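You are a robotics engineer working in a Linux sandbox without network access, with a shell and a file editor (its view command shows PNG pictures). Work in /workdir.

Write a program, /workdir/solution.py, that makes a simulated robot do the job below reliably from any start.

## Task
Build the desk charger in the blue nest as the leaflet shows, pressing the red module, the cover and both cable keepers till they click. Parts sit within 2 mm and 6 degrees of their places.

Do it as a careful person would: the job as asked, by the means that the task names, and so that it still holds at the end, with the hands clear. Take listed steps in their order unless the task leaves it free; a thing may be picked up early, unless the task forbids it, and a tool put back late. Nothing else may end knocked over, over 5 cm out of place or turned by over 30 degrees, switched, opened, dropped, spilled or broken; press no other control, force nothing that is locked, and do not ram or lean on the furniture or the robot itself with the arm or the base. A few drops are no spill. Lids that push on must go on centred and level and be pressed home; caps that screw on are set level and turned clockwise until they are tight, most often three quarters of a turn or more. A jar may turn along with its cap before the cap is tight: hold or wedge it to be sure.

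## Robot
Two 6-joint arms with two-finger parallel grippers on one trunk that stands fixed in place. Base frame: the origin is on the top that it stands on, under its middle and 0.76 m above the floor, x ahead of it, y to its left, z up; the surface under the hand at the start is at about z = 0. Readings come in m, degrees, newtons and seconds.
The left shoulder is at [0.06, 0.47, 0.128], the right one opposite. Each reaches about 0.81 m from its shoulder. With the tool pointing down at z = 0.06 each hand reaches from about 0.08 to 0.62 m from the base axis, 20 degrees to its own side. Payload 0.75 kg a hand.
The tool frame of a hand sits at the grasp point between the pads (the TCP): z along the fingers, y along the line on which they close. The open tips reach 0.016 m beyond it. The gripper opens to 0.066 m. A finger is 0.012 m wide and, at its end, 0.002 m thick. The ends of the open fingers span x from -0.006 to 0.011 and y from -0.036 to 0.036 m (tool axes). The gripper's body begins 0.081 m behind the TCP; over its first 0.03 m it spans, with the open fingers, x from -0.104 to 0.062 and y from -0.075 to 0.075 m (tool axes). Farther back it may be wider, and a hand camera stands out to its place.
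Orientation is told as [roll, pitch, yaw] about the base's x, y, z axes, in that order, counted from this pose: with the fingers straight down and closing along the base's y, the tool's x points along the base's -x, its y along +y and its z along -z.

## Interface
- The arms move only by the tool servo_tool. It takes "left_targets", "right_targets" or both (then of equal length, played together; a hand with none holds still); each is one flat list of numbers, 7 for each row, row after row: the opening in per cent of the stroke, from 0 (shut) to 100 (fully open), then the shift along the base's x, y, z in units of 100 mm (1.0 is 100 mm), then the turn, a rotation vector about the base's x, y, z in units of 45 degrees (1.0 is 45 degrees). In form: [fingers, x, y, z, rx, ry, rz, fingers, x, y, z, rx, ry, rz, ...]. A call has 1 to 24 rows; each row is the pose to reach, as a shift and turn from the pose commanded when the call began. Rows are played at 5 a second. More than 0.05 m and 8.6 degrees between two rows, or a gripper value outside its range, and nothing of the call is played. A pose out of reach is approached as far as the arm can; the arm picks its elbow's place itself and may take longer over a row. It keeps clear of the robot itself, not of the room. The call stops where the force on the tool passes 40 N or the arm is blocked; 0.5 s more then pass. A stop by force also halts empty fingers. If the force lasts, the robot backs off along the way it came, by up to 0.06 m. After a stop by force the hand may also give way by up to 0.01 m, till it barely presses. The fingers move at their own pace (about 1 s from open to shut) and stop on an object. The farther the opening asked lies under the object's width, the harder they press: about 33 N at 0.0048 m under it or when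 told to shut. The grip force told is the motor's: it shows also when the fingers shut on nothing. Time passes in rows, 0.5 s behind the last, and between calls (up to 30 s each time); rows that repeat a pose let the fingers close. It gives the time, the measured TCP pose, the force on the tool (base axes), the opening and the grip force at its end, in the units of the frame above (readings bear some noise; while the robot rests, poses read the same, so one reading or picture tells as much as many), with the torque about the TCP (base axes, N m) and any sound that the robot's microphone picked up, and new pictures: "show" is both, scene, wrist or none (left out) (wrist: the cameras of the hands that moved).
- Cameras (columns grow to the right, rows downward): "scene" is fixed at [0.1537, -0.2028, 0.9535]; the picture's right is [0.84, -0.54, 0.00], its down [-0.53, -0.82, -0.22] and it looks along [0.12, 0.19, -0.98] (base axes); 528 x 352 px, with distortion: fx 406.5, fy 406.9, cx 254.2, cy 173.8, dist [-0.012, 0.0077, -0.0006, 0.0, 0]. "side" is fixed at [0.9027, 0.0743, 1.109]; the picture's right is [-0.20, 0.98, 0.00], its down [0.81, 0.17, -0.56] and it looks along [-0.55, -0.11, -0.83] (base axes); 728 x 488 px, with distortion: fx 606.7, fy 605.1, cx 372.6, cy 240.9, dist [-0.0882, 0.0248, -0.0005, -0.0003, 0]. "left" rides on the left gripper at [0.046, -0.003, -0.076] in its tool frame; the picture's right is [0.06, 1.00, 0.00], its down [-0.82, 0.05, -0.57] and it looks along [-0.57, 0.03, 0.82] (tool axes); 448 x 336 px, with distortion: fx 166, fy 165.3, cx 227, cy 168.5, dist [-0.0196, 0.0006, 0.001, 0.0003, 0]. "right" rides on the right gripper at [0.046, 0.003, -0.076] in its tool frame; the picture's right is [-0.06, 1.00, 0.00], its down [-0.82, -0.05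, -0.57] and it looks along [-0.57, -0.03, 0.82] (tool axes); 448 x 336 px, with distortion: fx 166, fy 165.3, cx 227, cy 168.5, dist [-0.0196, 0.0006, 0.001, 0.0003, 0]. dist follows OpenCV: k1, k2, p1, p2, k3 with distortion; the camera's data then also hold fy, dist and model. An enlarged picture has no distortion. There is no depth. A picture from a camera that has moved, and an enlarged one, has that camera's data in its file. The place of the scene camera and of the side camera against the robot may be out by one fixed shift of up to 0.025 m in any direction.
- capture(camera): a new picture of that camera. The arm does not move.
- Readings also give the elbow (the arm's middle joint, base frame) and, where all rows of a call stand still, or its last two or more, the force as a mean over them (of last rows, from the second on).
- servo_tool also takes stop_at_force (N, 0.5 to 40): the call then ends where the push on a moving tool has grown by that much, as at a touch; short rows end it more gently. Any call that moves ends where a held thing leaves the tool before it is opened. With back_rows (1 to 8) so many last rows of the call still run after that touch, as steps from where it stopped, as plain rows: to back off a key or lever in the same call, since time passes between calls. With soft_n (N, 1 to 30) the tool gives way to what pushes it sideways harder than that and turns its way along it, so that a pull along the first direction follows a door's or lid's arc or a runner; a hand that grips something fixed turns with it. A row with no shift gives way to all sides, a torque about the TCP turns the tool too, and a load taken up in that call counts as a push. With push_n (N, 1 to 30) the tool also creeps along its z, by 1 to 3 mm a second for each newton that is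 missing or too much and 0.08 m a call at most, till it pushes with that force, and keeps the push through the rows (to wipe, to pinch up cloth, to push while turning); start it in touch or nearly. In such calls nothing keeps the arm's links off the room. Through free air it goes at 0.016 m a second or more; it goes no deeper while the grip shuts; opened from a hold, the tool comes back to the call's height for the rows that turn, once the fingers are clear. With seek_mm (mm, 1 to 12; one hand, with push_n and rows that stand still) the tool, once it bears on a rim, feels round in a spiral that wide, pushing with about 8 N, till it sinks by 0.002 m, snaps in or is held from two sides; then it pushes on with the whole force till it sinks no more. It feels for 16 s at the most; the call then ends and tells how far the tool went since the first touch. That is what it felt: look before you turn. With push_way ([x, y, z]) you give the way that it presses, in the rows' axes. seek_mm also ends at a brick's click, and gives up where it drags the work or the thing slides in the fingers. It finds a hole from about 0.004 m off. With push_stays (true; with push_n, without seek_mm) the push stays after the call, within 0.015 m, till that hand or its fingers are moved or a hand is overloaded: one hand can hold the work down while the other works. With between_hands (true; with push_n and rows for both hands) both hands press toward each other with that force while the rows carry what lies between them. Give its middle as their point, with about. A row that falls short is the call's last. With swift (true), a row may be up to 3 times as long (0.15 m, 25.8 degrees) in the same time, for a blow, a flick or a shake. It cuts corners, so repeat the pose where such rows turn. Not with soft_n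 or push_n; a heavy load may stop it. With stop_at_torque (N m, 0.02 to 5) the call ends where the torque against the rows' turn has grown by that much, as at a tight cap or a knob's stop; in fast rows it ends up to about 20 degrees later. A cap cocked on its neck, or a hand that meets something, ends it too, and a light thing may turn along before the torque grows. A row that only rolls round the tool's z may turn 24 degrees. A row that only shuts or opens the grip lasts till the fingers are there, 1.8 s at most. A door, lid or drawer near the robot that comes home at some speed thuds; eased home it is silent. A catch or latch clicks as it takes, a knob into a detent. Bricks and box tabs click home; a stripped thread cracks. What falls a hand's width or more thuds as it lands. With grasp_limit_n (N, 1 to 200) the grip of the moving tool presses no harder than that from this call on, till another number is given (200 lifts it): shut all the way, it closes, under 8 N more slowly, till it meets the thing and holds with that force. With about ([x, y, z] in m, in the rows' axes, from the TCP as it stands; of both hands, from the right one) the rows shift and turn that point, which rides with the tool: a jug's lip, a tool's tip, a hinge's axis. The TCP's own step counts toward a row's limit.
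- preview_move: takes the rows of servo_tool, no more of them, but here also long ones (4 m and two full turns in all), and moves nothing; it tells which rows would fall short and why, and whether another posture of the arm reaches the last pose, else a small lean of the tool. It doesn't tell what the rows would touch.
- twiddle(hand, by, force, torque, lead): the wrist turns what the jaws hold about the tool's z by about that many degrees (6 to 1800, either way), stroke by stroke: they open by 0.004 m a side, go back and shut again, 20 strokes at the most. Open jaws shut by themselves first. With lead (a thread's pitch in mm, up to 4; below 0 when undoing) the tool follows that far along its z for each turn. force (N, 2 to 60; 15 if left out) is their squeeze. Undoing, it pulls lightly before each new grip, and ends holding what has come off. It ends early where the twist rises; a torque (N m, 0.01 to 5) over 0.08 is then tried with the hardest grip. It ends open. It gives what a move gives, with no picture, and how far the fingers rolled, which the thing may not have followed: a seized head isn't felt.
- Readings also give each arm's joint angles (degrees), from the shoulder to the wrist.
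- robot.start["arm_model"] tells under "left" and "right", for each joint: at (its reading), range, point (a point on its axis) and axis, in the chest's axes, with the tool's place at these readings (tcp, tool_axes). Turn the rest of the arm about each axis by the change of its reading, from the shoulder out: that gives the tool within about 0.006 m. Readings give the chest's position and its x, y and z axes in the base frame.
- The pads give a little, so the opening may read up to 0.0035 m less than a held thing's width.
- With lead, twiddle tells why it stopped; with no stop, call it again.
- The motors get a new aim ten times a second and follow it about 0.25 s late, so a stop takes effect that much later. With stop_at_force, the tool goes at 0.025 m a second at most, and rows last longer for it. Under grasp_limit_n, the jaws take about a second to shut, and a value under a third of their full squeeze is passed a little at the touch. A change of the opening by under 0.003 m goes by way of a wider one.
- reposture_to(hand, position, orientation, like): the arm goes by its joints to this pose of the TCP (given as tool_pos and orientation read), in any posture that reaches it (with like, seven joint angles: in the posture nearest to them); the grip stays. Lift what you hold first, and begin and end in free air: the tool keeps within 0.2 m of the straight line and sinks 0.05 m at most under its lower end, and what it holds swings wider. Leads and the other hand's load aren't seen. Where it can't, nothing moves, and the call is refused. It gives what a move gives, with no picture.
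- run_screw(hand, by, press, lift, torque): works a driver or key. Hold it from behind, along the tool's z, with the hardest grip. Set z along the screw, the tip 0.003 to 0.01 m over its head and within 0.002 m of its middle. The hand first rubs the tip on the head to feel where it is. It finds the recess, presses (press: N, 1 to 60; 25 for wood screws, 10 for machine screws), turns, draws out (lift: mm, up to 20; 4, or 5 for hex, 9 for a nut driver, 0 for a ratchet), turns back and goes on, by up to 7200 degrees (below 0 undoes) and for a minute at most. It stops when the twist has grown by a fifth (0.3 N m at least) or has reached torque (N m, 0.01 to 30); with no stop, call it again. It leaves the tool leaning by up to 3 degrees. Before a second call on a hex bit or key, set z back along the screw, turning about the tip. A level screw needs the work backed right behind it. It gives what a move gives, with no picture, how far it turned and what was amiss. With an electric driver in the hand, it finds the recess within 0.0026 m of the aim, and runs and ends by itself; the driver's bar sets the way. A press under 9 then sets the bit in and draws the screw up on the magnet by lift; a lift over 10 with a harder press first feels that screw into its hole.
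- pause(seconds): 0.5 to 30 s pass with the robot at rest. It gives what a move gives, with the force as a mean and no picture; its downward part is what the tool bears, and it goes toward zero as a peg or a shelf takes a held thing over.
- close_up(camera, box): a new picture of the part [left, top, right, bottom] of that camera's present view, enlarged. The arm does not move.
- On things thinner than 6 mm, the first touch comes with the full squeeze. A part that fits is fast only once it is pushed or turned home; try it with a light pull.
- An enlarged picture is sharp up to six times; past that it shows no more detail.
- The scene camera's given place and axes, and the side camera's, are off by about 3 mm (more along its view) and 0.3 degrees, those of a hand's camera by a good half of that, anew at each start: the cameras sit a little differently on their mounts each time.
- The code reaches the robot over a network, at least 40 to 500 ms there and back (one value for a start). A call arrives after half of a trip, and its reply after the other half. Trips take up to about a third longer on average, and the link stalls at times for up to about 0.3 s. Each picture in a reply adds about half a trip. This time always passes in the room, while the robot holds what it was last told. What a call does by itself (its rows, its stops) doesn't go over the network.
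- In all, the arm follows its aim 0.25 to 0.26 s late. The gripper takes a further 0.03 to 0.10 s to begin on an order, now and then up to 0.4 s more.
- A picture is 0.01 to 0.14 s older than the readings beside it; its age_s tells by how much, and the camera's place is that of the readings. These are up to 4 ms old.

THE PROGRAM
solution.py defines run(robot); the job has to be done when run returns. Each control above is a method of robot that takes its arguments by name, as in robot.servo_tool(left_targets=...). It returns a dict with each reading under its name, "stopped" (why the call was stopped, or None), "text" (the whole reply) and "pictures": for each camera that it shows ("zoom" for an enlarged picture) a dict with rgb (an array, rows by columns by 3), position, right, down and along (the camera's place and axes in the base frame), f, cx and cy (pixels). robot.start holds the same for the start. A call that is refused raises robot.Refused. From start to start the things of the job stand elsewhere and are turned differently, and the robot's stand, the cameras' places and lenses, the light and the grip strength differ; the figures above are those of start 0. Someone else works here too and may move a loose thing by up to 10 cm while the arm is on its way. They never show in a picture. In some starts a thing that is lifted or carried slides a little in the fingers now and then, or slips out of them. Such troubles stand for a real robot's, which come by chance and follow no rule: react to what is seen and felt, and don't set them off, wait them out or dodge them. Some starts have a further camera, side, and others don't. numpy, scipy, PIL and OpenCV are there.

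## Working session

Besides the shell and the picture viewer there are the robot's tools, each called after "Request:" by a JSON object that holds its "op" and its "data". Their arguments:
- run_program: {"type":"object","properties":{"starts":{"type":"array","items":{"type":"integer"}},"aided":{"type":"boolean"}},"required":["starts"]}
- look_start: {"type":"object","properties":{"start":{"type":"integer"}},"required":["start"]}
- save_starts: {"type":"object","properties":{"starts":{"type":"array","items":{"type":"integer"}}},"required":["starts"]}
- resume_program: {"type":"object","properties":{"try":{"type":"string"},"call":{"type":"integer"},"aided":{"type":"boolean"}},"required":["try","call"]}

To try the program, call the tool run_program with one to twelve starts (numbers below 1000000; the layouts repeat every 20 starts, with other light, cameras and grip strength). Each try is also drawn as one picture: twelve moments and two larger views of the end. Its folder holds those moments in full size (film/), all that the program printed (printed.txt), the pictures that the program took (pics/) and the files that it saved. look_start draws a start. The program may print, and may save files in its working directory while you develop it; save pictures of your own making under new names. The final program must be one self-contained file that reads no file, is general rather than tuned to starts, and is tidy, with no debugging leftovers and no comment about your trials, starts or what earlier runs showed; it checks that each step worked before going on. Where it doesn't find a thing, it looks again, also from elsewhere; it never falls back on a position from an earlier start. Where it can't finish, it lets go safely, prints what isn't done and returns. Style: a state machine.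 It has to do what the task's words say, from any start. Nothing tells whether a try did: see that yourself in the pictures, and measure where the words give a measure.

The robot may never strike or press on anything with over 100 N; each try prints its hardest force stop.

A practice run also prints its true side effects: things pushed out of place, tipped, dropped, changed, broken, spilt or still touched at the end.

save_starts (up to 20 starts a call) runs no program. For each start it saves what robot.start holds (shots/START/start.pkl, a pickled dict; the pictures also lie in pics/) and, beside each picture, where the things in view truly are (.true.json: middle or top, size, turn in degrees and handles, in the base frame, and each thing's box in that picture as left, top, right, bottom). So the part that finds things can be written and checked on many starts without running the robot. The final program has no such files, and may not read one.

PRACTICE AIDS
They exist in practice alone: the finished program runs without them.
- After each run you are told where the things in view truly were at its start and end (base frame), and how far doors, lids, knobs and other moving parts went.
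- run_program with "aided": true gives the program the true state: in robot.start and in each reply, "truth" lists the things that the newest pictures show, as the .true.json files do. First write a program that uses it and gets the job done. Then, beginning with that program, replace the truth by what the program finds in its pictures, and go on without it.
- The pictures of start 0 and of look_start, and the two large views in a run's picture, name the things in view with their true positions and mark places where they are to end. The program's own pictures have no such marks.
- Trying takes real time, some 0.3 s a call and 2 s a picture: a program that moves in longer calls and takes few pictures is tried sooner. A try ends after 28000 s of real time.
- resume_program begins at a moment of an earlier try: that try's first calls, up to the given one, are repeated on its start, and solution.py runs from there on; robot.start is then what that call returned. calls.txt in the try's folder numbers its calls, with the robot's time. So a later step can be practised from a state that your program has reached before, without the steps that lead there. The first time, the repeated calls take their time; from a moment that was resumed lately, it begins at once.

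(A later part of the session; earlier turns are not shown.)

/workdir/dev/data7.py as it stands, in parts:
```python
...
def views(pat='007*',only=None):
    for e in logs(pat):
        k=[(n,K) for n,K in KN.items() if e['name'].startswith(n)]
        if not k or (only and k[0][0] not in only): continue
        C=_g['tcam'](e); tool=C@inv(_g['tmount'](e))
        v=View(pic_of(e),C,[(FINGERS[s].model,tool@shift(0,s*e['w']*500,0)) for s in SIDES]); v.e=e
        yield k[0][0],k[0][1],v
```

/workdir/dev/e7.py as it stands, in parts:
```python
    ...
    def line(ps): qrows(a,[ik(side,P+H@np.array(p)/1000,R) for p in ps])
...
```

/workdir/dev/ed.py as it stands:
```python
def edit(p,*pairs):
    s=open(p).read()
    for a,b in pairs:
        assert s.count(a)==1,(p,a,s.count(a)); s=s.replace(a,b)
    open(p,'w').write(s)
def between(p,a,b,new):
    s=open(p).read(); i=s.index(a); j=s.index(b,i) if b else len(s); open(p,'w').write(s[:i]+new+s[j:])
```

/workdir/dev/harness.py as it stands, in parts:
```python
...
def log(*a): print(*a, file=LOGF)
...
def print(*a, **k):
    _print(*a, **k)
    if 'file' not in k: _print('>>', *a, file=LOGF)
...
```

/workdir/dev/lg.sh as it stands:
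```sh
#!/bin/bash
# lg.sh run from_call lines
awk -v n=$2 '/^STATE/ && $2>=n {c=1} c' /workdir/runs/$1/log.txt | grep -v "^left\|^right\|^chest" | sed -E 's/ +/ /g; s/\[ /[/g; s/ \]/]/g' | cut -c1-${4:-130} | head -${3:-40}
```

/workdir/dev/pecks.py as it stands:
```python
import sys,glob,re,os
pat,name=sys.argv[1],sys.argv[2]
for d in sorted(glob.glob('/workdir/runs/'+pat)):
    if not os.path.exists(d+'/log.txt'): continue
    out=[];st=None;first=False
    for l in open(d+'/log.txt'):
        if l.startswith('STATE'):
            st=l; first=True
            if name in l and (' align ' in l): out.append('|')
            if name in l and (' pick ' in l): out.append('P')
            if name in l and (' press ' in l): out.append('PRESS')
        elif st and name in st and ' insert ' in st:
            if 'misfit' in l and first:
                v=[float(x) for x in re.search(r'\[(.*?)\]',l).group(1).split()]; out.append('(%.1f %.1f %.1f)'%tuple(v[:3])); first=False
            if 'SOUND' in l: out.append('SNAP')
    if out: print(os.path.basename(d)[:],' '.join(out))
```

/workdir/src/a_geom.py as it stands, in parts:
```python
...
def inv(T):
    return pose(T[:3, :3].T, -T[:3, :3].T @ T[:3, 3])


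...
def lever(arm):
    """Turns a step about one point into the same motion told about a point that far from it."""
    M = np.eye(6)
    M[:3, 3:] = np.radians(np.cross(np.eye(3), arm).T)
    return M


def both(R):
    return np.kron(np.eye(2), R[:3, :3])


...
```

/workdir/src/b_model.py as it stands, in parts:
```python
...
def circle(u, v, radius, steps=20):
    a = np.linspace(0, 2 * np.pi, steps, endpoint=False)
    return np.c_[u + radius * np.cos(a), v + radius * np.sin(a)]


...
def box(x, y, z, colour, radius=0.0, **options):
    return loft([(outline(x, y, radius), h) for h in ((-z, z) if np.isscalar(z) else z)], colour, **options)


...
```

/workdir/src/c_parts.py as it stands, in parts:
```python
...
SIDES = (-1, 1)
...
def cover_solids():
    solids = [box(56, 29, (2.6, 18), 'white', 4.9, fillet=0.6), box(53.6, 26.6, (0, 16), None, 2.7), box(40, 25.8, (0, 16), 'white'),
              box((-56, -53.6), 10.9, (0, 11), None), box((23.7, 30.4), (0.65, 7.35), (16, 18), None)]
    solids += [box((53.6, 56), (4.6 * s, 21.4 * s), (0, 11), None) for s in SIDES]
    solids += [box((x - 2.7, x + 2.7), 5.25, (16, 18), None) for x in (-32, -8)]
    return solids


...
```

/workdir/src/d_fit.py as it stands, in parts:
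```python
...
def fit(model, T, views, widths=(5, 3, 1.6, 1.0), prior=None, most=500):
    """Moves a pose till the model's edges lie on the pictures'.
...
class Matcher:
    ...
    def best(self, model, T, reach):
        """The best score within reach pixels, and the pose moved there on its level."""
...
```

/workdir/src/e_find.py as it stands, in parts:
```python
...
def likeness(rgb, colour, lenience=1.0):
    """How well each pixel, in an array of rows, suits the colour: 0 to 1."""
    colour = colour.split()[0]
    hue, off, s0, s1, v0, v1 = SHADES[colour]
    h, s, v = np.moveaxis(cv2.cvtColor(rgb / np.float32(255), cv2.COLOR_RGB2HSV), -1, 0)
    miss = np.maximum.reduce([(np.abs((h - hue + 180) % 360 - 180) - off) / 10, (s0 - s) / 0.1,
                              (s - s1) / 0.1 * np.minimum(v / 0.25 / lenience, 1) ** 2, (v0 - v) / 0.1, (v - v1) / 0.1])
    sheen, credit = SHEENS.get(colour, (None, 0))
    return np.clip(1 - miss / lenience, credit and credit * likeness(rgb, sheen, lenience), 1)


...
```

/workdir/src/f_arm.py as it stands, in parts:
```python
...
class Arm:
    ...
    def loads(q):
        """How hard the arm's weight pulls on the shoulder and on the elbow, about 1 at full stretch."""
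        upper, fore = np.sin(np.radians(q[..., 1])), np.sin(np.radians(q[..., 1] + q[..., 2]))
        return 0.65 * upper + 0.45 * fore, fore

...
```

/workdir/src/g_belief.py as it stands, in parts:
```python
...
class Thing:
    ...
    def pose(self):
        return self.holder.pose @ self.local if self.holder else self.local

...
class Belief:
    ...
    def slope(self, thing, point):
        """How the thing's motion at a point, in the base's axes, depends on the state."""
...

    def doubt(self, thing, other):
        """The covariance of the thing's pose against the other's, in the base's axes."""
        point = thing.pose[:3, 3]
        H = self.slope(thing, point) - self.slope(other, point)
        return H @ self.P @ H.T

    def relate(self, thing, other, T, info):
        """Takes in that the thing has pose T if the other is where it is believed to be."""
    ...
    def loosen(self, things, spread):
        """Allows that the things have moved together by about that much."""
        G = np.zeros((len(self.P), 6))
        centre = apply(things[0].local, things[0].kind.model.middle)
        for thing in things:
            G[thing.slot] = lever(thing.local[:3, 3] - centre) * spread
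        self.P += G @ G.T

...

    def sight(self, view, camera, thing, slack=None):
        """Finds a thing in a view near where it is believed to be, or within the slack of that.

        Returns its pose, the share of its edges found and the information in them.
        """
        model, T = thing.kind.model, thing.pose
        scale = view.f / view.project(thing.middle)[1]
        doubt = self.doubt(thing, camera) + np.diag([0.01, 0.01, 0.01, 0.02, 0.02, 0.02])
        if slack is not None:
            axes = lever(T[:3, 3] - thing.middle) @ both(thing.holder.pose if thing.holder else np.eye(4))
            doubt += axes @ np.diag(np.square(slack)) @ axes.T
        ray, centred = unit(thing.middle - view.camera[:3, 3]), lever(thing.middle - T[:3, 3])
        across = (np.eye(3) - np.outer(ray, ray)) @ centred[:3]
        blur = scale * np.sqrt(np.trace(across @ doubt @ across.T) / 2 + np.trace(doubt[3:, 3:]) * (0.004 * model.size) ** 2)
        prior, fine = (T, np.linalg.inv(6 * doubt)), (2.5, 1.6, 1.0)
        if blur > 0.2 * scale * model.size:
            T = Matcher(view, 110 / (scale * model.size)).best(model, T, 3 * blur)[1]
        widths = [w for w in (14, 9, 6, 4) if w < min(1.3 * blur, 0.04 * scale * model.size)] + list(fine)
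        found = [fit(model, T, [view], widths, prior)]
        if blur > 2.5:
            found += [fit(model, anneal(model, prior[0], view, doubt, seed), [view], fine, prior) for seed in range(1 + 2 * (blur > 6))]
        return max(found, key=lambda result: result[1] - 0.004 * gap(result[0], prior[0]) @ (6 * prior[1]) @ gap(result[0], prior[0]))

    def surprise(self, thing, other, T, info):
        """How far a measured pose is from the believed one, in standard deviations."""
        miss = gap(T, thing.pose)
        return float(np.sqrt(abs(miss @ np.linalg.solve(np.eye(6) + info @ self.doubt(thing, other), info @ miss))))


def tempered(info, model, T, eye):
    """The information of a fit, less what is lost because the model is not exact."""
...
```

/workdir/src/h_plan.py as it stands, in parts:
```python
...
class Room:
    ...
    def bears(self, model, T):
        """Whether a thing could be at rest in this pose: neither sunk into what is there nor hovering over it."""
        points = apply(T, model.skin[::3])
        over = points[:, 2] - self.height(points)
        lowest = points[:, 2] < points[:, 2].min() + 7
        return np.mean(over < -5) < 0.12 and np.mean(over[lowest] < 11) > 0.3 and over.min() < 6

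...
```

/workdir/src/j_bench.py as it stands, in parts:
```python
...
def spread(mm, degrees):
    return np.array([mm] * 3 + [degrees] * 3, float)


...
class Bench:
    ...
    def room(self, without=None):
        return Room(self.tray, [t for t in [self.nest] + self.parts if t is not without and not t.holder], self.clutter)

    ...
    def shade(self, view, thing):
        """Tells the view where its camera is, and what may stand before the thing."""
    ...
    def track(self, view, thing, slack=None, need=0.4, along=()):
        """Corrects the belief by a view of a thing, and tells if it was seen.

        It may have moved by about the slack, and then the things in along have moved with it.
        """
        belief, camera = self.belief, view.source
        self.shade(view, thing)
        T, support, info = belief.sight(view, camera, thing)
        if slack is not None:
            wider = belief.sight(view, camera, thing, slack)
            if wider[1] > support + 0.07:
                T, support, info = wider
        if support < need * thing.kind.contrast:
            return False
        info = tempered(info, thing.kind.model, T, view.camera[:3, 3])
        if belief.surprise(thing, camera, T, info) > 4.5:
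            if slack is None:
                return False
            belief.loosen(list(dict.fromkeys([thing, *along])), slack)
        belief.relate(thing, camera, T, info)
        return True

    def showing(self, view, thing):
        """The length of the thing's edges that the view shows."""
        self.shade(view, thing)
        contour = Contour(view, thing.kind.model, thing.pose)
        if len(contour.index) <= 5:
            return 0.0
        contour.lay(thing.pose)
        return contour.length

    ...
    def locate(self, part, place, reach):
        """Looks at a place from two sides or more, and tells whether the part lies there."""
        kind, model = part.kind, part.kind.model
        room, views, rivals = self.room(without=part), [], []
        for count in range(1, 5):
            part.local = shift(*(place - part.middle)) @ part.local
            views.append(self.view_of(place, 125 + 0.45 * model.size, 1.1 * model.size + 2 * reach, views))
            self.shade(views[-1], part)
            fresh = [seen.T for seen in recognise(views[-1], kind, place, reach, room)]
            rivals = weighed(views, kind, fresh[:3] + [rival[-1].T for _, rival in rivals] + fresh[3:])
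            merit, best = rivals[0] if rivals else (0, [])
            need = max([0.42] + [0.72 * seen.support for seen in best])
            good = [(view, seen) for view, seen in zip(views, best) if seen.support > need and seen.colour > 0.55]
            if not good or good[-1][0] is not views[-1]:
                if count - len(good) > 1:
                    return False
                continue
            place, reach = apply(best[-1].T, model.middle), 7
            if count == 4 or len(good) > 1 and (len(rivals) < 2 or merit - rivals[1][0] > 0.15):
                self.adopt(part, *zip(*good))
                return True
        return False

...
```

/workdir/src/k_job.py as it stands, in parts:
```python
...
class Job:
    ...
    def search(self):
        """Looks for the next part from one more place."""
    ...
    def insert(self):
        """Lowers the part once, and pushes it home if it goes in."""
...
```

```bash
cd /workdir; export OMP_NUM_THREADS=1 OPENBLAS_NUM_THREADS=1; cat > /tmp/mv.py <<'E'
import json,sys,numpy as np
np.set_printoptions(precision=2,suppress=True,linewidth=200,sign=' ')
run=sys.argv[1]; a,b=int(sys.argv[2]),int(sys.argv[3])
L=[l for l in open('/workdir/runs/%s/log.txt'%run) if l.startswith('     mv') or 'STOPPED' in l]
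M=[json.loads(l) for l in open('/workdir/runs/%s/moves.txt'%run)]
k=0;stop=False
for l in L:
    if 'STOPPED' in l: stop=True; continue
    n=int(l.split()[1])
    if stop: stop=False; continue
    m=M[k];k+=1
    if a<=n<=b:
        q0,t,q,c,f=map(np.array,m[1:6]); print(n,'F' if m[7] else 'c','d',(t-q0)[[0,1,2,4]],'miss',(q-t)[[0,1,2,3,4,5]],'cmd-q',(c-q)[[1,2,4]],'f',f[[1,2,4]])
E
python /tmp/mv.py 023_start103 572 587; echo; python /tmp/mv.py 023_start108 476 488; echo; python /tmp/mv.py 023_start101 560 590
```

```text
572 F d [ 33.58 -24.72  34.25  -9.93] miss [ 0.22  0.2  -0.29  0.01 -0.    0.46] cmd-q [-1.08 -0.14 -0.12] f [ 0.7   0.38  0.1 ]
574 F d [ -0.34   8.36 -13.25   5.22] miss [ 0.    0.    0.04  0.06  0.06 -0.25] cmd-q [-1.06 -0.43 -0.19] f [ 0.7   0.38  0.1 ]
576 F d [  1.48 -17.46  23.55  -5.75] miss [-0.46  0.36 -0.3   0.   -0.28 -0.23] cmd-q [-1.17 -0.06  0.14] f [ 0.73  0.41  0.07]
578 F d [ -0.29   8.67 -10.68   1.94] miss [ 0.08  0.05 -0.02  0.09  0.21  0.02] cmd-q [-1.08 -0.29 -0.28] f [ 0.72  0.4   0.06]
579 F d [-0.08  1.21  1.56 -3.02] miss [-0.13 -0.15  0.42  0.01 -0.32  0.09] cmd-q [-0.9 -0.7  0.2] f [ 0.74  0.37  0.03]
581 c d [ 0.07  0.31 -0.38  0.23] miss [-0.09 -0.09  0.29  0.01  0.08 -0.2 ] cmd-q [-0.91 -0.68 -0.12] f [ 0.74  0.37  0.03]
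582 F d [ 0.09  0.09 -0.29 -0.08] miss [-0.09 -0.04  0.25  0.03  0.17 -0.1 ] cmd-q [-0.97 -0.64 -0.21] f [ 0.74  0.39  0.05]
583 c d [ 0.09  0.55  0.28 -1.21] miss [ 0.08 -0.36 -0.35 -0.06  0.6   0.07] cmd-q [-0.64 -0.1  -0.69] f [ 0.74  0.39  0.05]
584 c d [-0.1  -0.18 -0.14  0.43] miss [-0.15  0.06 -0.36  0.01 -0.03 -0.27] cmd-q [-1.06 -0.09 -0.05] f [ 0.74  0.39  0.05]
585 F d [ 0.15 -0.06  0.36  0.03] miss [-0.    0.07 -0.38  0.1  -0.13 -0.17] cmd-q [-1.07 -0.07  0.05] f [ 0.74  0.42  0.06]
586 c d [ 0.    0.44  0.91 -0.91] miss [ 0.   -0.1  -0.07  0.02 -0.05  0.19] cmd-q [-0.92 -0.28 -0.  ] f [ 0.74  0.42  0.06]
587 c d [ 0.02  0.49  0.38 -0.65] miss [-0.   -0.48 -0.3   0.01  0.46 -0.03] cmd-q [-0.54 -0.05 -0.51] f [ 0.74  0.42  0.06]

476 F d [-0.77 -8.35 12.34 -3.56] miss [ 0.13 -0.31  0.01  0.13 -0.14  0.03] cmd-q [-0.46 -0.78  0.27] f [ 0.84  0.52  0.24]
478 F d [  0.45  17.89 -26.01   8.59] miss [-0.06  0.07 -0.    0.13  0.25 -0.17] cmd-q [-1.02 -0.8  -0.08] f [ 0.84  0.52  0.22]
480 F d [-0.39 -8.52 14.44 -6.17] miss [-0.02  0.17 -0.2   0.1  -0.02  0.31] cmd-q [-1.01 -0.58  0.12] f [ 0.85  0.54  0.22]
481 F d [ 0.02  1.08  1.65 -2.69] miss [ 0.01  0.21  0.05 -0.14 -0.22  0.05] cmd-q [-1.1  -0.76  0.32] f [ 0.84  0.53  0.2 ]
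483 c d [-0.16  0.08 -0.23  0.06] miss [-0.17  0.07  0.05  0.1   0.17 -0.32] cmd-q [-1.02 -0.78 -0.  ] f [ 0.84  0.53  0.2 ]
484 F d [ 0.17 -0.07 -0.05 -0.17] miss [-0.15 -0.06 -0.09  0.15 -0.07 -0.13] cmd-q [-0.89 -0.64  0.23] f [ 0.83  0.53  0.2 ]
485 c d [ 0.16  0.55  0.6  -0.94] miss [-0.15 -0.24 -0.47 -0.05  0.29 -0.02] cmd-q [-0.7  -0.23 -0.11] f [ 0.83  0.53  0.2 ]
486 c d [ 0.14 -0.26 -0.03  0.72] miss [-0.13 -0.22 -0.13 -0.04 -0.18 -0.02] cmd-q [-0.71 -0.58  0.36] f [ 0.83  0.53  0.2 ]
487 F d [ 0.13  0.22  0.13  0.18] miss [-0.13  0.15 -0.01  0.12  0.14  0.01] cmd-q [-1.08 -0.7   0.04] f [ 0.82  0.53  0.19]
488 c d [ 0.14  0.35  0.51 -1.15] miss [-0.09  0.29 -0.28 -0.08 -0.14 -0.06] cmd-q [-1.26 -0.42  0.28] f [ 0.82  0.53  0.19]

561 F d [-18.43  16.57 -29.3   10.72] miss [-0.22 -0.05 -0.43  0.08  0.39  0.14] cmd-q [-1.35 -0.06 -0.39] f [ 0.73  0.51  0.15]
563 F d [  3.5    7.12 -11.67  10.58] miss [-0.02 -0.08 -0.44  0.03  0.48 -0.3 ] cmd-q [-1.38  0.05 -0.58] f [ 0.74  0.48  0.12]
565 F d [-11.69   3.12   4.04  -9.08] miss [-0.36 -0.32  0.28 -0.12  0.07 -0.14] cmd-q [-1.14 -0.56 -0.29] f [ 0.76  0.46  0.12]
567 F d [ 0.41  1.31  1.24 -2.5 ] miss [-0.01 -0.34  0.49  0.01 -0.35 -0.07] cmd-q [-1.05 -0.83  0.11] f [ 0.79  0.42  0.09]
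568 F d [ 0.02  1.25  0.95 -1.95] miss [ 0.05 -0.11  0.1  -0.13 -0.01  0.09] cmd-q [-1.19 -0.56 -0.14] f [ 0.8   0.41  0.09]
570 c d [ 0.   -0.71 -1.03  1.7 ] miss [ 0.01  0.13  0.31 -0.23 -0.27  0.19] cmd-q [-1.4  -0.79  0.12] f [ 0.8   0.41  0.09]
571 F d [ 0.   -1.12 -2.21  3.26] miss [-0.06  0.05  0.41 -0.13 -0.18 -0.03] cmd-q [-1.32 -0.91  0.03] f [ 0.8   0.44  0.11]
574 F d [28.94 -5.63  4.2  24.73] miss [ 0.15 -0.31  0.38  0.18 -0.72  0.23] cmd-q [-0.92 -0.97  0.61] f [ 0.83  0.44  0.11]
576 F d [ 4.98 -3.85  6.79 -1.82] miss [-0.08  0.09 -0.27  0.09  0.26  0.01] cmd-q [-1.2  -0.42 -0.24] f [ 0.83  0.46  0.13]
578 F d [-10.     9.35 -16.48   5.91] miss [ 0.04  0.43 -0.92  0.01  0.29 -0.18] cmd-q [-1.67  0.29 -0.33] f [ 0.8   0.42  0.11]
580 F d [ 4.83 -5.92 11.97 -5.02] miss [ 0.13 -0.01  0.16  0.31 -0.28 -0.03] cmd-q [-1.27 -0.66  0.16] f [ 0.8   0.41  0.08]
581 F d [-0.13  0.75  1.64 -2.24] miss [-0.02  0.03 -0.03  0.05  0.09  0.1 ] cmd-q [-1.31 -0.5  -0.14] f [ 0.8   0.41  0.09]
583 c d [-0.02 -0.14  0.57 -0.56] miss [-0.01 -0.05  0.27 -0.04 -0.2  -0.33] cmd-q [-1.24 -0.79  0.13] f [ 0.8   0.41  0.09]
584 c d [ 0.02  0.37  0.34 -0.72] miss [ 0.   -0.3  -0.22 -0.13  0.29 -0.3 ] cmd-q [-0.99 -0.3  -0.36] f [ 0.8   0.41  0.09]
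585 c d [ 0.01 -0.03 -0.36  0.62] miss [-0.04 -0.05 -0.6   0.08  0.07 -0.06] cmd-q [-1.24  0.07 -0.14] f [ 0.8   0.41  0.09]
586 F d [ 0.04  0.05  0.6  -0.07] miss [ 0.04  0.08 -0.21 -0.1   0.13  0.16] cmd-q [-1.37 -0.32 -0.2 ] f [ 0.79  0.43  0.1 ]
587 c d [-0.03  0.24  0.81 -1.05] miss [ 0.03 -0.17 -0.45  0.03  0.35 -0.18] cmd-q [-1.14 -0.02 -0.45] f [ 0.79  0.43  0.1 ]
588 c d [-0.04 -0.18 -0.09  0.55] miss [ 0.03  0.22 -0.01 -0.04 -0.3  -0.1 ] cmd-q [-1.53 -0.47  0.2 ] f [ 0.79  0.43  0.1 ]
589 F d [-0.03 -0.22  0.01  0.3 ] miss [ 0.   -0.07  0.2   0.2  -0.22 -0.03] cmd-q [-1.24 -0.67  0.12] f [ 0.78  0.42  0.12]
590 c d [ 0.01  0.39  0.41 -0.7 ] miss [ 0.07 -0.41  0.02  0.02  0.11  0.18] cmd-q [-0.88 -0.54 -0.16] f [ 0.78  0.42  0.12]
```

```bash
cd /workdir; grep -h " adopt " runs/02[23]*/log.txt | sed -E 's/ +/ /g; s/\[ /[/g' | python3 -c "
import sys,re,collections
d=collections.defaultdict(list)
for l in sys.stdin:
    k=l.split()[2]; s=[float(x) for x in re.search(r'sup \[(.*?)\]',l).group(1).split()]; d[k].append(round(sum(s)/len(s),2))
for k,v in d.items(): print(k,sorted(v))
"; grep -h " adopt .*COVER" runs/023_start105/log.txt | sed -E 's/ +/ /g'; cat /tmp/plan_a.txt
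```

```text
 adopt 0466 COVER [451.4 -16.77 8.94] yaw 89.7 tilt 0.5 sup [0.62 0.61 0.57] z [7.92 7.13 7.95]
 adopt 0504 COVER [451.83 -14.31 8.89] yaw -90.2 tilt 0.9 sup [0.59 0.64 0.64 0.58] z [7.72 7.52 7.03 6.95]
 adopt 0543 COVER [446.08 -26.01 9.05] yaw 91.3 tilt 2.4 sup [0.56 0.64 0.5 ] z [12.24 8.86 11.9 ]
 adopt 0582 COVER [451.42 -15.15 5.55] yaw -90.2 tilt 0.6 sup [0.64 0.55 0.6 0.59] z [ 7.25 10.66 7.53 5.53]
 adopt 0623 COVER [442.7 -26.49 9.09] yaw -87.7 tilt 3.0 sup [0.59 0.58 0.5 ] z [12.23 12.33 12.8 ]
 adopt 0662 COVER [444.42 -24.5 9.03] yaw 91.8 tilt 2.2 sup [0.59 0.58 0.49] z [12.21 12.48 11.5 ]
 adopt 0700 COVER [449.65 -13.23 8.88] yaw 90.3 tilt 1.1 sup [0.56 0.63 0.64 0.62] z [8.69 7.24 7.34 6.53]
 adopt 0781 COVER [454.04 -13.89 8.98] yaw -89.4 tilt 1.1 sup [0.6 0.53 0.57 0.58] z [ 8.45 11.74 7.19 7.98]
 adopt 0857 COVER [ 451.84 -138.62 19.76] yaw -89.8 tilt 0.9 sup [0.66 0.7 ] z [18.78 19.84]
 adopt 1016 COVER [ 450.68 -137.96 21.01] yaw -89.8 tilt 0.4 sup [0.82 0.77] z [21.25 21.16]
0 nest 190,-75 yaw 104 HOU 1.1l27/14 | BOA 1.7r11/30 | GUI 0.1l1/0 | COO 0.0r1/0 | MOD 6.7r41/44z13 | INL 1.1l15/14 | ORA 0.3l0/0 | BLU 6.8r15/15>4.9l45/44>1.7l0/0 | COV 0.1r6/0 | KEE 0.7r16/14 | KEE 0.3r0/0
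0 nest 190,-75 yaw -75 HOU 1.7l22/0 | BOA 2.2r11/29 | GUI 0.5r1/0 | COO 0.0r1/0 | MOD 5.9r41/45z16 | INL 1.4l14/15 | ORA 1.1r14/15 | BLU 6.4r15/15>4.4r45/44>1.3r0/0 | COV 0.1r6/0 | KEE 0.7r16/14 | KEE 0.3r0/0
14 nest 175,-53 yaw 74 HOU 0.2l0/0 | BOA 1.7r4/30>0.0r0/0 | GUI 1.0r17/15 | COO 2.3l24/30 | MOD 8.2l1/0z15>5.4l45/45z16 | INL 1.1l14/15 | ORA 0.2l0/0 | BLU 1.5l15/14 | COV 1.2r14/15 | KEE 0.3r27/0 | KEE 0.6l8/0
14 nest 175,-53 yaw -105 HOU 0.2l0/0 | BOA 1.6r4/30 | GUI 0.9r17/15 | COO 2.2l24/30 | MOD 8.4l15/14z15>6.2l45/45z21 | INL 0.7l0/0 | ORA 0.6l15/14 | BLU 2.7r30/30 | COV 0.7l15/15 | KEE 0.3r27/0 | KEE 0.3l8/0
7 nest 179,-134 yaw 104 HOU 2.2r29/29 | BOA 0.0r13/0 | GUI 0.1r2/0 | COO 7.7r8/30>5.0r45/44 | MOD 1.1r14/14z18 | INL 0.7r1/0 | ORA 0.2r1/0 | BLU 1.3r0/0 | COV 0.1r0/0 | KEE 0.7r14/14 | KEE 0.3r1/0
7 nest 179,-134 yaw -75 HOU 0.8l15/14 | BOA 0.0r13/0 | GUI 0.1r2/0 | COO 7.7r8/30>5.0r45/44 | MOD 1.1r14/15z18 | INL 0.7r1/0 | ORA 0.2r1/0 | BLU 1.3r0/0 | COV 0.1r0/0 | KEE 0.7r14/14 | KEE 0.3r1/0
13 nest 230,89 yaw 88 HOU 0.2l1/0 | BOA 1.4r16/15 | GUI 0.5l0/0 | COO 6.6r45/45 | MOD 8.4l7/0z15>5.5l45/44z16 | INL 0.7l1/0 | ORA 1.1l15/14 | BLU 1.3l0/0 | COV 0.2l1/0 | KEE 0.8r20/15 | KEE 0.3l2/0
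13 nest 230,89 yaw -91 HOU 0.2l1/0 | BOA 0.5r13/15 | GUI 0.1r0/0 | COO 6.6r45/45 | MOD 9.1l20/14z18>6.0r45/45z16 | INL 0.7l1/0 | ORA 0.3r0/0 | BLU 1.3r0/0 | COV 0.2l1/0 | KEE 0.8r20/15 | KEE 0.3l2/0
16 nest 175,-26 yaw 83 HOU 0.2l0/0 | BOA 0.1l15/0 | GUI 0.1l1/0 | COO 7.0r8/0>5.3l45/44 | MOD 8.2l1/0z18>5.8l45/44z16 | INL 0.7r0/0 | ORA 0.7r0/0 | BLU 1.7r15/14 | COV 0.7r16/14 | KEE 0.2r0/0 | KEE 0.3l0/0Traceback (most recent call last):
  File "<string>", line 5, in <module>
    k=l.split()[2]; s=[float(x) for x in re.search(r'sup \[(.*?)\]',l).group(1).split()]; d[k].append(round(sum(s)/len(s),2))
                                         ^^^^^^^^^^^^^^^^^^^^^^^^^^^^^^^^^^^
AttributeError: 'NoneType' object has no attribute 'group'
```

```bash
cd /workdir; python dev/pecks.py '023*103' 'orange'; grep -n "STATE.*orange" runs/023_start103/log.txt | awk '{printf "%s:%s ", $2,$6}' | cut -c1-700; echo; grep "plan" runs/023_start103/log.txt | sed -E 's/ +/ /g' | tail -12
```

```text
023_start103 P | (0.2 1.7 13.7) (0.2 1.0 13.6) (-0.2 2.1 13.8) (-0.9 2.5 13.6) (0.2 2.3 13.6) (0.1 1.5 13.5) | (0.5 1.6 13.5) (-0.1 1.4 13.3) (-0.1 1.7 13.5) (-0.4 2.4 13.6) (0.4 1.6 13.3) (-0.1 2.1 13.4) | (0.5 1.3 13.4) (0.4 1.3 13.4) (-0.1 1.6 13.5) (-0.2 1.6 13.6) (-0.1 2.2 13.5) (0.1 1.5 13.5) | (0.2 2.1 13.4) (-0.5 1.1 13.4) (0.1 1.9 13.2) (-0.1 2.7 13.4) (0.1 1.5 13.4) (0.2 2.2 13.3) P | (-0.4 2.0 12.7) (-0.2 1.9 12.7) (-0.0 1.2 12.7) (-0.4 0.4 12.8) (-0.1 0.5 13.2) (0.1 0.5 12.8) | (-0.5 0.5 13.2) (-0.2 0.3 12.9) (-0.2 -0.0 8.9)
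303:find 310:choose 310:pick 319:carry 321:align 324:insert 327:insert 330:insert 333:insert 336:insert 338:insert 342:align 346:insert 348:insert 351:insert 354:insert 357:insert 359:insert 363:align 367:insert 369:insert 371:insert 374:insert 377:insert 379:insert 384:align 388:insert 390:insert 393:insert 396:insert 399:insert 402:insert 405:recover 406:carry 408:put_down 414:review 427:inspect 429:find 433:choose 433:pick 443:carry 445:align 448:insert 451:insert 454:insert 457:insert 459:insert 462:insert 467:align 471:insert 474:insert 477:insert 486:check 490:accept 

 plan 4.96 right w 30 final lean 45/45 tip [-0. 0. 17.] goal [168.51 -93.88 20.57]
 plan 0.74 right w 26 final lean 1/0 tip [ 3. -0. 12.] goal [182.06 -99.42 24.81]
 plan 0.84 left w 18.1 final lean 0/0 tip [-0. 0. 13.5] goal [123.95 -77.86 23.12]
 plan 0.88 right w 21.0 final lean 0/0 tip [ 0. 0. 13.5] goal [ 213.07 -122.59 23.04]
 plan 0.88 right w 21.0 final lean 0/0 tip [-0. -0. 13.5] goal [ 211.26 -121.88 23.11]
 plan 2.89 right w 18.1 stage lean 1/0 tip [ 0. -0. 4.5] goal [ 190. -230. 0.]
 plan 1.39 right w 18.1 final lean 15/15 tip [-0. 1.16 14.85] goal [219.38 -98.3 23.07]
 plan 0.11 right w 58 final lean 1/0 tip [ 0. -0. 5.5] goal [170.08 -93.3 34. ]
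 plan 0.15 right w 14 final lean 0/1 tip [-0. -0. 6.5] goal [162.04 -91.5 49.05]
 plan 5.29 right w 26 stage lean 1/0 tip [-3. 0. 9.5] goal [ 216. -243.07 7. ]
 plan 3.60 right w 26 stage lean 45/45 tip [-1.06 0. 8.44] goal [ 210. -240. -0.]
 plan 0.25 right w 26 final lean 0/0 tip [-0. 0. 6.5] goal [140.05 -82.65 49.05]
```

```bash
cd /workdir; python /tmp/mv.py 023_start103 322 345 | cut -c1-150; bash dev/lg.sh 023_start103 321 24; ls runs/023_start103/v | grep -E "^03(2|3|4)[0-9]o" | tr '\n' ' '
```

```text
323 F d [ 0.44  1.21  2.65 -4.43] miss [-0.09  0.42 -0.37 -0.05 -0.1   0.02] cmd-q [-1.29 -0.24  0.16] f [ 0.63  0.37  0.23]
325 c d [ 0.3  -0.64  0.95 -0.44] miss [-0.03 -0.04 -0.13  0.04 -0.3   0.09] cmd-q [-0.94 -0.39  0.39] f [ 0.63  0.37  0.23]
326 F d [ 0.03  0.04  0.13  0.3 ] miss [-0.05 -0.01 -0.08 -0.16  0.33 -0.03] cmd-q [-0.96 -0.43 -0.24] f [ 0.64  0.38  0.2 ]
327 c d [ 0.05  0.56  0.6  -1.4 ] miss [ 0.01 -0.31 -0.41 -0.07  0.36  0.11] cmd-q [-0.66 -0.08 -0.35] f [ 0.64  0.38  0.2 ]
328 c d [-0.01 -0.23 -0.11  0.71] miss [ 0.01  0.09 -0.15  0.05 -0.22  0.13] cmd-q [-1.06 -0.35  0.22] f [ 0.64  0.38  0.2 ]
329 F d [-0.01 -0.09  0.15  0.22] miss [ 0.   -0.29  0.36 -0.05 -0.14 -0.22] cmd-q [-0.68 -0.85  0.14] f [ 0.61  0.35  0.22]
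330 c d [-0.    0.83  0.16 -0.93] miss [ 0.02 -0.47 -0.16 -0.08  0.16  0.12] cmd-q [-0.43 -0.42 -0.12] f [ 0.61  0.35  0.22]
331 c d [-0.02 -0.07 -0.36  0.91] miss [ 0.01  0.05 -0.1  -0.05  0.09  0.08] cmd-q [-0.95 -0.48 -0.05] f [ 0.61  0.35  0.22]
332 c d [-0.01  0.5   0.62 -1.15] miss [ 0.04 -0.45 -0.25  0.03  0.03  0.18] cmd-q [-0.45 -0.33  0.01] f [ 0.61  0.35  0.22]
334 c d [-0.03 -0.36  0.01  0.94] miss [-0.1  -0.06  0.33 -0.12 -0.05  0.29] cmd-q [-0.84 -0.91  0.09] f [ 0.61  0.35  0.22]
335 F d [ 0.1   0.06 -0.33  0.05] miss [ 0.07  0.17 -0.03  0.1  -0.13  0.15] cmd-q [-1.07 -0.56  0.17] f [ 0.6   0.35  0.23]
336 c d [-0.07  0.37  0.55 -0.93] miss [ 0.18 -0.26 -0.47 -0.04  0.25  0.23] cmd-q [-0.68 -0.1  -0.17] f [ 0.6   0.35  0.23]
337 c d [-0.18 -0.29 -0.05  0.82] miss [ 0.    0.03 -0.18 -0.01  0.26 -0.07] cmd-q [-0.98 -0.4  -0.18] f [ 0.6   0.35  0.23]
338 c d [-0.    0.51  0.7  -1.32] miss [ 0.06 -0.21 -0.54 -0.14  0.37  0.06] cmd-q [-0.73 -0.03 -0.3 ] f [ 0.6   0.35  0.23]
339 c d [-0.06 -0.33  0.02  0.7 ] miss [ 0.04  0.1   0.02 -0.01 -0.1  -0.03] cmd-q [-1.04 -0.6   0.17] f [ 0.6   0.35  0.23]
340 c d [-0.04  0.45  0.5  -0.97] miss [ 0.02 -0.41 -0.23 -0.03  0.16 -0.13] cmd-q [-0.53 -0.34 -0.08] f [ 0.6   0.35  0.23]
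342 c d [ 0.   -1.05 -1.08  2.13] miss [-0.15 -0.05  0.15 -0.03 -0.33 -0.22] cmd-q [-0.89 -0.74  0.4 ] f [ 0.6   0.35  0.23]
343 F d [-0.07 -1.39 -1.08  2.98] miss [ 0.08 -0.08  0.05 -0.13 -0.18  0.32] cmd-q [-0.85 -0.65  0.26] f [ 0.59  0.35  0.24]
345 F d [-0.34  1.57  2.53 -4.07] miss [-0.03  0.28 -0.67  0.08  0.4   0.13] cmd-q [-1.2   0.08 -0.28] f [ 0.57  0.39  0.27]
STATE 321 orange port block align t=649 real=1021
 track 0322 ORANGE_PORT OK sup [0.64 0.64] inn [-0.02 -0.35 0.38 -0.8 1.27 0.34] z 1.6
 track 0322 NEST OK sup [0.72 0.72] inn [-3.13 0.82 0.07 0.45 0.19 -0.15] z 4.2
 track 0322 HOUSING OK sup [0.59] inn [0.33 -0.58 -0.26 -0.7 -0.29 0.28] z 3.1
 track 0322 BOARD OK sup [0.52] inn [0.58 -0.26 0.22 0.27 0.11 0.14] z 2.2
 mv 323 r free to [211.91 -119.82 68.13] miss [1.53 1.63 -1.13] F [2.1 4.4 -2.3] w 19.8
 track 0324 ORANGE_PORT OK sup [0.7 0.7] inn [-0.05 -0.11 0.25 -0.07 0.72 0.2] z 0.8
 track 0324 NEST OK sup [0.79 0.79] inn [-1.01 0.16 0.13 -0.33 -0.11 0.24] z 4.5
 track 0324 HOUSING OK sup [0.54] inn [0.45 -0.1 -0.05 -0.1 -0.45 -0.18] z 1.8
 track 0324 BOARD NO sup [0.4] inn [0.76 -0.55 0.5 -1.11 0.48 0.58] z -1.0
STATE 324 orange port block insert t=652 real=1029
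 mv 325 r cont to [210.22 -119.27 68.62] miss [0.83 1.69 0.85] F [2.6 5.2 0.2] w 19.8
 mv 326 r free to [209.89 -121.87 68.23] miss [0.5 -0.91 0.46] F [-0.5 -2.7 -3.1] w 19.8
 mv 327 r cont to [210.12 -119.58 65.72] miss [0.74 1.41 3.95] F [-0.4 0.8 4.7] w 19.8
 misfit [0.24 1.67 13.66 0.36 -0.08 -0.05]
STATE 327 orange port block insert t=658 real=1041
 mv 328 r cont to [209.82 -119.47 67.82] miss [0.42 1.49 0.05] F [2.4 7.5 -0.6] w 19.8
 mv 329 r free to [208.99 -122.27 68.02] miss [-0.4 -1.31 0.25] F [-2.5 -6.2 -1.4] w 19.8
 mv 330 r cont to [209.82 -120.18 65.62] miss [0.43 0.8 3.85] F [-0.4 -3.2 3.8] w 19.8
 misfit [0.17 1.04 13.55 0.46 -0.09 -0.05]
STATE 330 orange port block insert t=663 real=1053
 mv 331 r cont to [209.6 -120.77 67.93] miss [0.21 0.19 0.16] F [0.7 0.2 -2.1] w 19.8
 mv 332 r cont to [209.83 -119.08 65.92] miss [0.45 1.91 4.15] F [0.7 -0.3 2.9] w 19.8
 misfit [-0.22 2.14 13.85 0.67 -0.01 -0.16]
0322o.png 0324o.png 0333o.png 0341o.png 0344o.png 0346o.png 
```

```bash
cd /workdir; export OMP_NUM_THREADS=1 OPENBLAS_NUM_THREADS=1; cat > /tmp/fr.py <<'E'
import json,sys,numpy as np,cv2
rows=[]
for run in sys.argv[1:]:
    M=[json.loads(l) for l in open('/workdir/runs/%s/moves.txt'%run)]
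    row=[]
    for j in (0,1,2,4):
        im=np.full((300,380,3),255,np.uint8)
        for y in np.arange(-1.5,1.6,.5): cv2.line(im,(0,int(150-y*90)),(380,int(150-y*90)),(220,220,220))
        for x in (-30,-10,-3,-1,-.3,0,.3,1,3,10,30): X=int(190+np.arcsinh(x/.2)*30); cv2.line(im,(X,0),(X,300),(220,220,220))
        side=max(('left','right'),key=lambda s:sum(m[0]==s for m in M))
        for m in M:
            if m[0]!=side: continue
            q0,t,q,c,f=map(np.array,m[1:6]); d=(t-q0)[j]
            if not m[7] and (t-q0)[1]>0: continue
            if abs(t[0])>120: continue
            up,fo=np.sin(np.radians(q[1])),np.sin(np.radians(q[1]+q[2]))
            g=[0,-1.3*(.65*up+.45*fo),-.6*fo,0,0,0][j]
            e=(c-q)[j]+np.sign(d)*f[j]-g
            col=(0,0,255) if abs(q-q0)[j]<.08 else (255,0,0) if m[6]>1 else (0,160,0)
            cv2.circle(im,(int(190+np.arcsinh(d/.2)*30),int(150-e*90)),2,col,-1)
        cv2.putText(im,'%s j%d'%(run[9:],j),(3,14),0,.5,(0,0,0)); row.append(im)
    rows.append(np.hstack(row))
cv2.imwrite('/tmp/fr.png',np.vstack(rows))
E
python /tmp/fr.py 023_start103 023_start101 023_start105
```

```text
(no output)
```

View /tmp/fr.png

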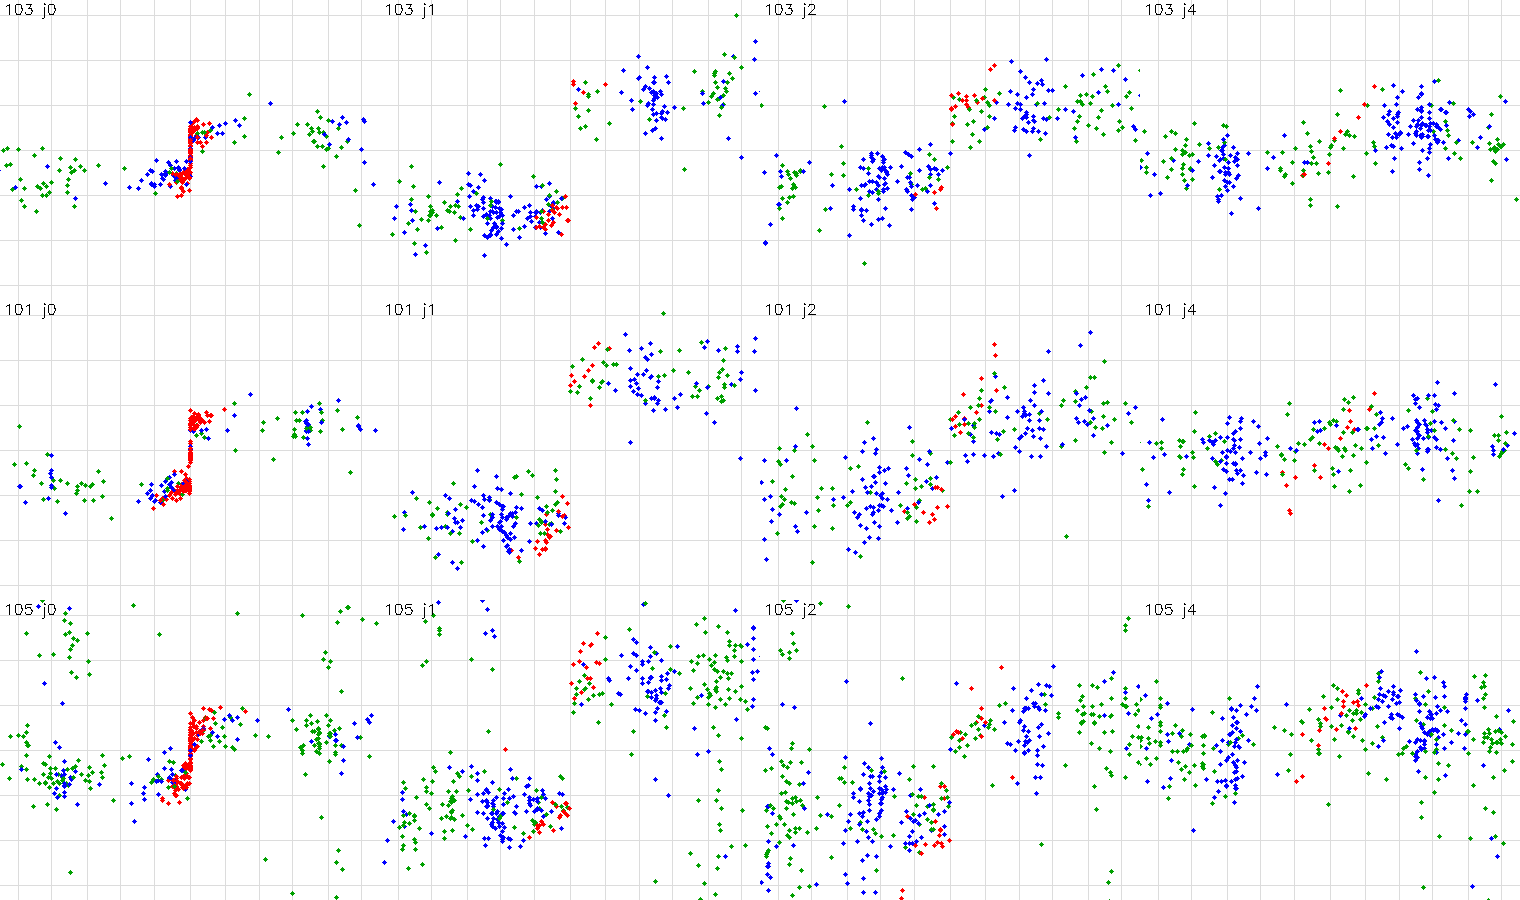

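```bash
cd /workdir; cat /tmp/plan_a.txt | tail -5; python - <<'E'
import sys; sys.path.insert(0,'dev')
from ed import *
edit('src/c_parts.py',
("""    solids = [box(56, 29, (2.6, 18), 'white', 4.9, fillet=0.6), box(53.6, 26.6, (0, 16), None, 2.7), box(40, 25.8, (0, 16), 'white'),
              box((-56, -53.6), 10.9, (0, 11), None), box((23.7, 30.4), (0.65, 7.35), (16, 18), None)]
    solids += [box((53.6, 56), (4.6 * s, 21.4 * s), (0, 11), None) for s in SIDES]
    solids += [box((x - 2.7, x + 2.7), 5.25, (16, 18), None) for x in (-32, -8)]
    return solids
""","""    solids = [box(56, 29, (2.6, 18), 'white', 4.9, fillet=0.6), box(53.6, 26.6, (0, 16), None, 2.7), box(40, 25.8, (0, 16), 'white'),
              box((-56, -53.6), 10.9, (0, 11), None), box((23.7, 30.4), (0.65, 7.35), (16, 18), None)]
    solids += [box((53.6, 56), (4.6 * s, 21.4 * s), (0, 11), None) for s in SIDES]
    return solids + [box((x - 2.7, x + 2.7), 5.25, (16, 18), None) for x in (-32, -8)]
"""))
edit('src/e_find.py',
("(v0 - v) / 0.1, (v - v1) / 0.1])","(v0 - v) / 0.1,\n                              (np.minimum(v, 1) - v1) / 0.1])"))
edit('src/g_belief.py',
('''    def doubt(self, thing, other):
        """The covariance of the thing's pose against the other's, in the base's axes."""
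        point = thing.pose[:3, 3]
        H = self.slope(thing, point) - self.slope(other, point)
        return H @ self.P @ H.T
''','''    def doubt(self, thing, other, slack=(0,) * 6):
        """The covariance of the thing's pose against the other's, in the base's axes, if it may have moved by the slack."""
        point = thing.pose[:3, 3]
        H = self.slope(thing, point) - self.slope(other, point)
        axes = lever(point - thing.middle) @ both(thing.holder.pose if thing.holder else np.eye(4))
        return H @ self.P @ H.T + axes @ np.diag(np.square(slack)) @ axes.T
'''),
("def sight(self, view, camera, thing, slack=None):","def sight(self, view, camera, thing, slack=(0,) * 6):"),
('''        doubt = self.doubt(thing, camera) + np.diag([0.01, 0.01, 0.01, 0.02, 0.02, 0.02])
        if slack is not None:
            axes = lever(T[:3, 3] - thing.middle) @ both(thing.holder.pose if thing.holder else np.eye(4))
            doubt += axes @ np.diag(np.square(slack)) @ axes.T
''','''        doubt = self.doubt(thing, camera, slack) + np.diag([0.01, 0.01, 0.01, 0.02, 0.02, 0.02])
'''),
('''    def surprise(self, thing, other, T, info):
''','''    def surprise(self, thing, other, T, info, slack=(0,) * 6):
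'''),
("info @ self.doubt(thing, other), info","info @ self.doubt(thing, other, slack), info"))
between('src/j_bench.py',"        belief, camera = self.belief, view.source\n        self.shade(view, thing)\n        T, support","    def showing(",
'''        belief, camera, model = self.belief, view.source, thing.kind.model
        need *= thing.kind.contrast
        self.shade(view, thing)

        def sighted(*slack):
            T, support, info = belief.sight(view, camera, thing, *slack)
            return support, T, tempered(info, model, T, view.camera[:3, 3])

        def merit(support, T, info):
            return support - 0.06 - 0.01 * belief.surprise(thing, camera, T, info, slack) ** 2

        found = sighted()
        if slack is not None:
            wider = sighted(slack)
            if merit(*wider) > found[0]:
                found = wider
        support, T, info = found
        if support < need:
            return False
        if belief.surprise(thing, camera, T, info) > 4.5:
            if slack is None:
                return False
            firm = 4 * np.linalg.inv(belief.doubt(thing, camera, spread(0.05, 0.05)))
            unmoved = fit(model, thing.pose, [view], (1.6, 1.0), (thing.pose, firm))[1]
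            if unmoved > merit(*found):
                return unmoved >= need
            belief.loosen(list(dict.fromkeys([thing, *along])), slack)
        belief.relate(thing, camera, T, info)
        return True

''')
edit('src/j_bench.py',
("            if not good or good[-1][0] is not views[-1]:","            if not good or good[-1][0] is not views[-1] or not room.bears(model, best[-1].T):"),
("                if count - len(good) > 1:","                if count - len(good) > 1 or count > 2:"))
E
sed -n '/def locate/,/def find_fixtures/p' src/j_bench.py
```

```text
16 nest 175,-26 yaw 83 HOU 0.2l0/0 | BOA 0.1l15/0 | GUI 0.1l1/0 | COO 7.0r8/0>5.3l45/44 | MOD 8.2l1/0z18>5.8l45/44z16 | INL 0.7r0/0 | ORA 0.7r0/0 | BLU 1.7r15/14 | COV 0.7r16/14 | KEE 0.2r0/0 | KEE 0.3l0/0
16 nest 175,-26 yaw -96 HOU 0.2l0/0 | BOA 0.1l15/0 | GUI 0.1l1/0 | COO 7.1r8/0>5.3l45/44 | MOD 8.4l1/0z17>6.6l45/44z21 | INL 1.6r0/0 | ORA 0.7r0/0 | BLU 1.1r0/0 | COV 0.7r16/15 | KEE 0.2r0/0 | KEE 0.3l0/0
4 nest 184,-33 yaw 20 HOU 0.2l0/0 | BOA 0.0r0/0 | GUI 0.1l2/0 | COO 5.4r43/44 | MOD 7.7l3/0z18>5.4l45/44z16 | INL 0.7l0/0 | ORA 4.9r29/59>0.4r0/0 | BLU 1.3r0/0 | COV 0.7r14/14 | KEE 0.2l0/0 | KEE 0.3r0/0
4 nest 184,-33 yaw -159 HOU 0.2l0/0 | BOA 0.0r0/0 | GUI 0.1l2/0 | COO 5.7r43/44 | MOD 8.5r26/60z18 | INL 0.7l0/0 | ORA 4.9r29/59>0.4r0/0 | BLU 1.3r0/0 | COV 0.7r14/15 | KEE 0.2l0/0 | KEE 0.3r0/0
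18 nest 180,58 yaw 21 HOU 0.2l0/0 | BOA 0.5r15/14 | GUI 0.1l0/0 | COO 8.2l19/15>4.9l45/45 | MOD 12.2r0/0z18>8.8r0/0z18>6.6l45/45z17 | INL 0.7l0/0 | ORA 4.3r34/60>0.4r0/0 | BLU 5.7l44/44>1.4l15/15 | COV 0.2l1/0 | KEE 0.2l2/0 | KEE 0.3r0/0
    def locate(self, part, place, reach):
        """Looks at a place from two sides or more, and tells whether the part lies there."""
        kind, model = part.kind, part.kind.model
        room, views, rivals = self.room(without=part), [], []
        for count in range(1, 5):
            part.local = shift(*(place - part.middle)) @ part.local
            views.append(self.view_of(place, 125 + 0.45 * model.size, 1.1 * model.size + 2 * reach, views))
            self.shade(views[-1], part)
            fresh = [seen.T for seen in recognise(views[-1], kind, place, reach, room)]
            rivals = weighed(views, kind, fresh[:3] + [rival[-1].T for _, rival in rivals] + fresh[3:])
            merit, best = rivals[0] if rivals else (0, [])
            need = max([0.42] + [0.72 * seen.support for seen in best])
            good = [(view, seen) for view, seen in zip(views, best) if seen.support > need and seen.colour > 0.55]
            if not good or good[-1][0] is not views[-1] or not room.bears(model, best[-1].T):
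                if count - len(good) > 1 or count > 2:
                    return False
                continue
            place, reach = apply(best[-1].T, model.middle), 7
            if count == 4 or len(good) > 1 and (len(rivals) < 2 or merit - rivals[1][0] > 0.15):
                self.adopt(part, *zip(*good))
                return True
        return False

    def find_fixtures(self, view):
```

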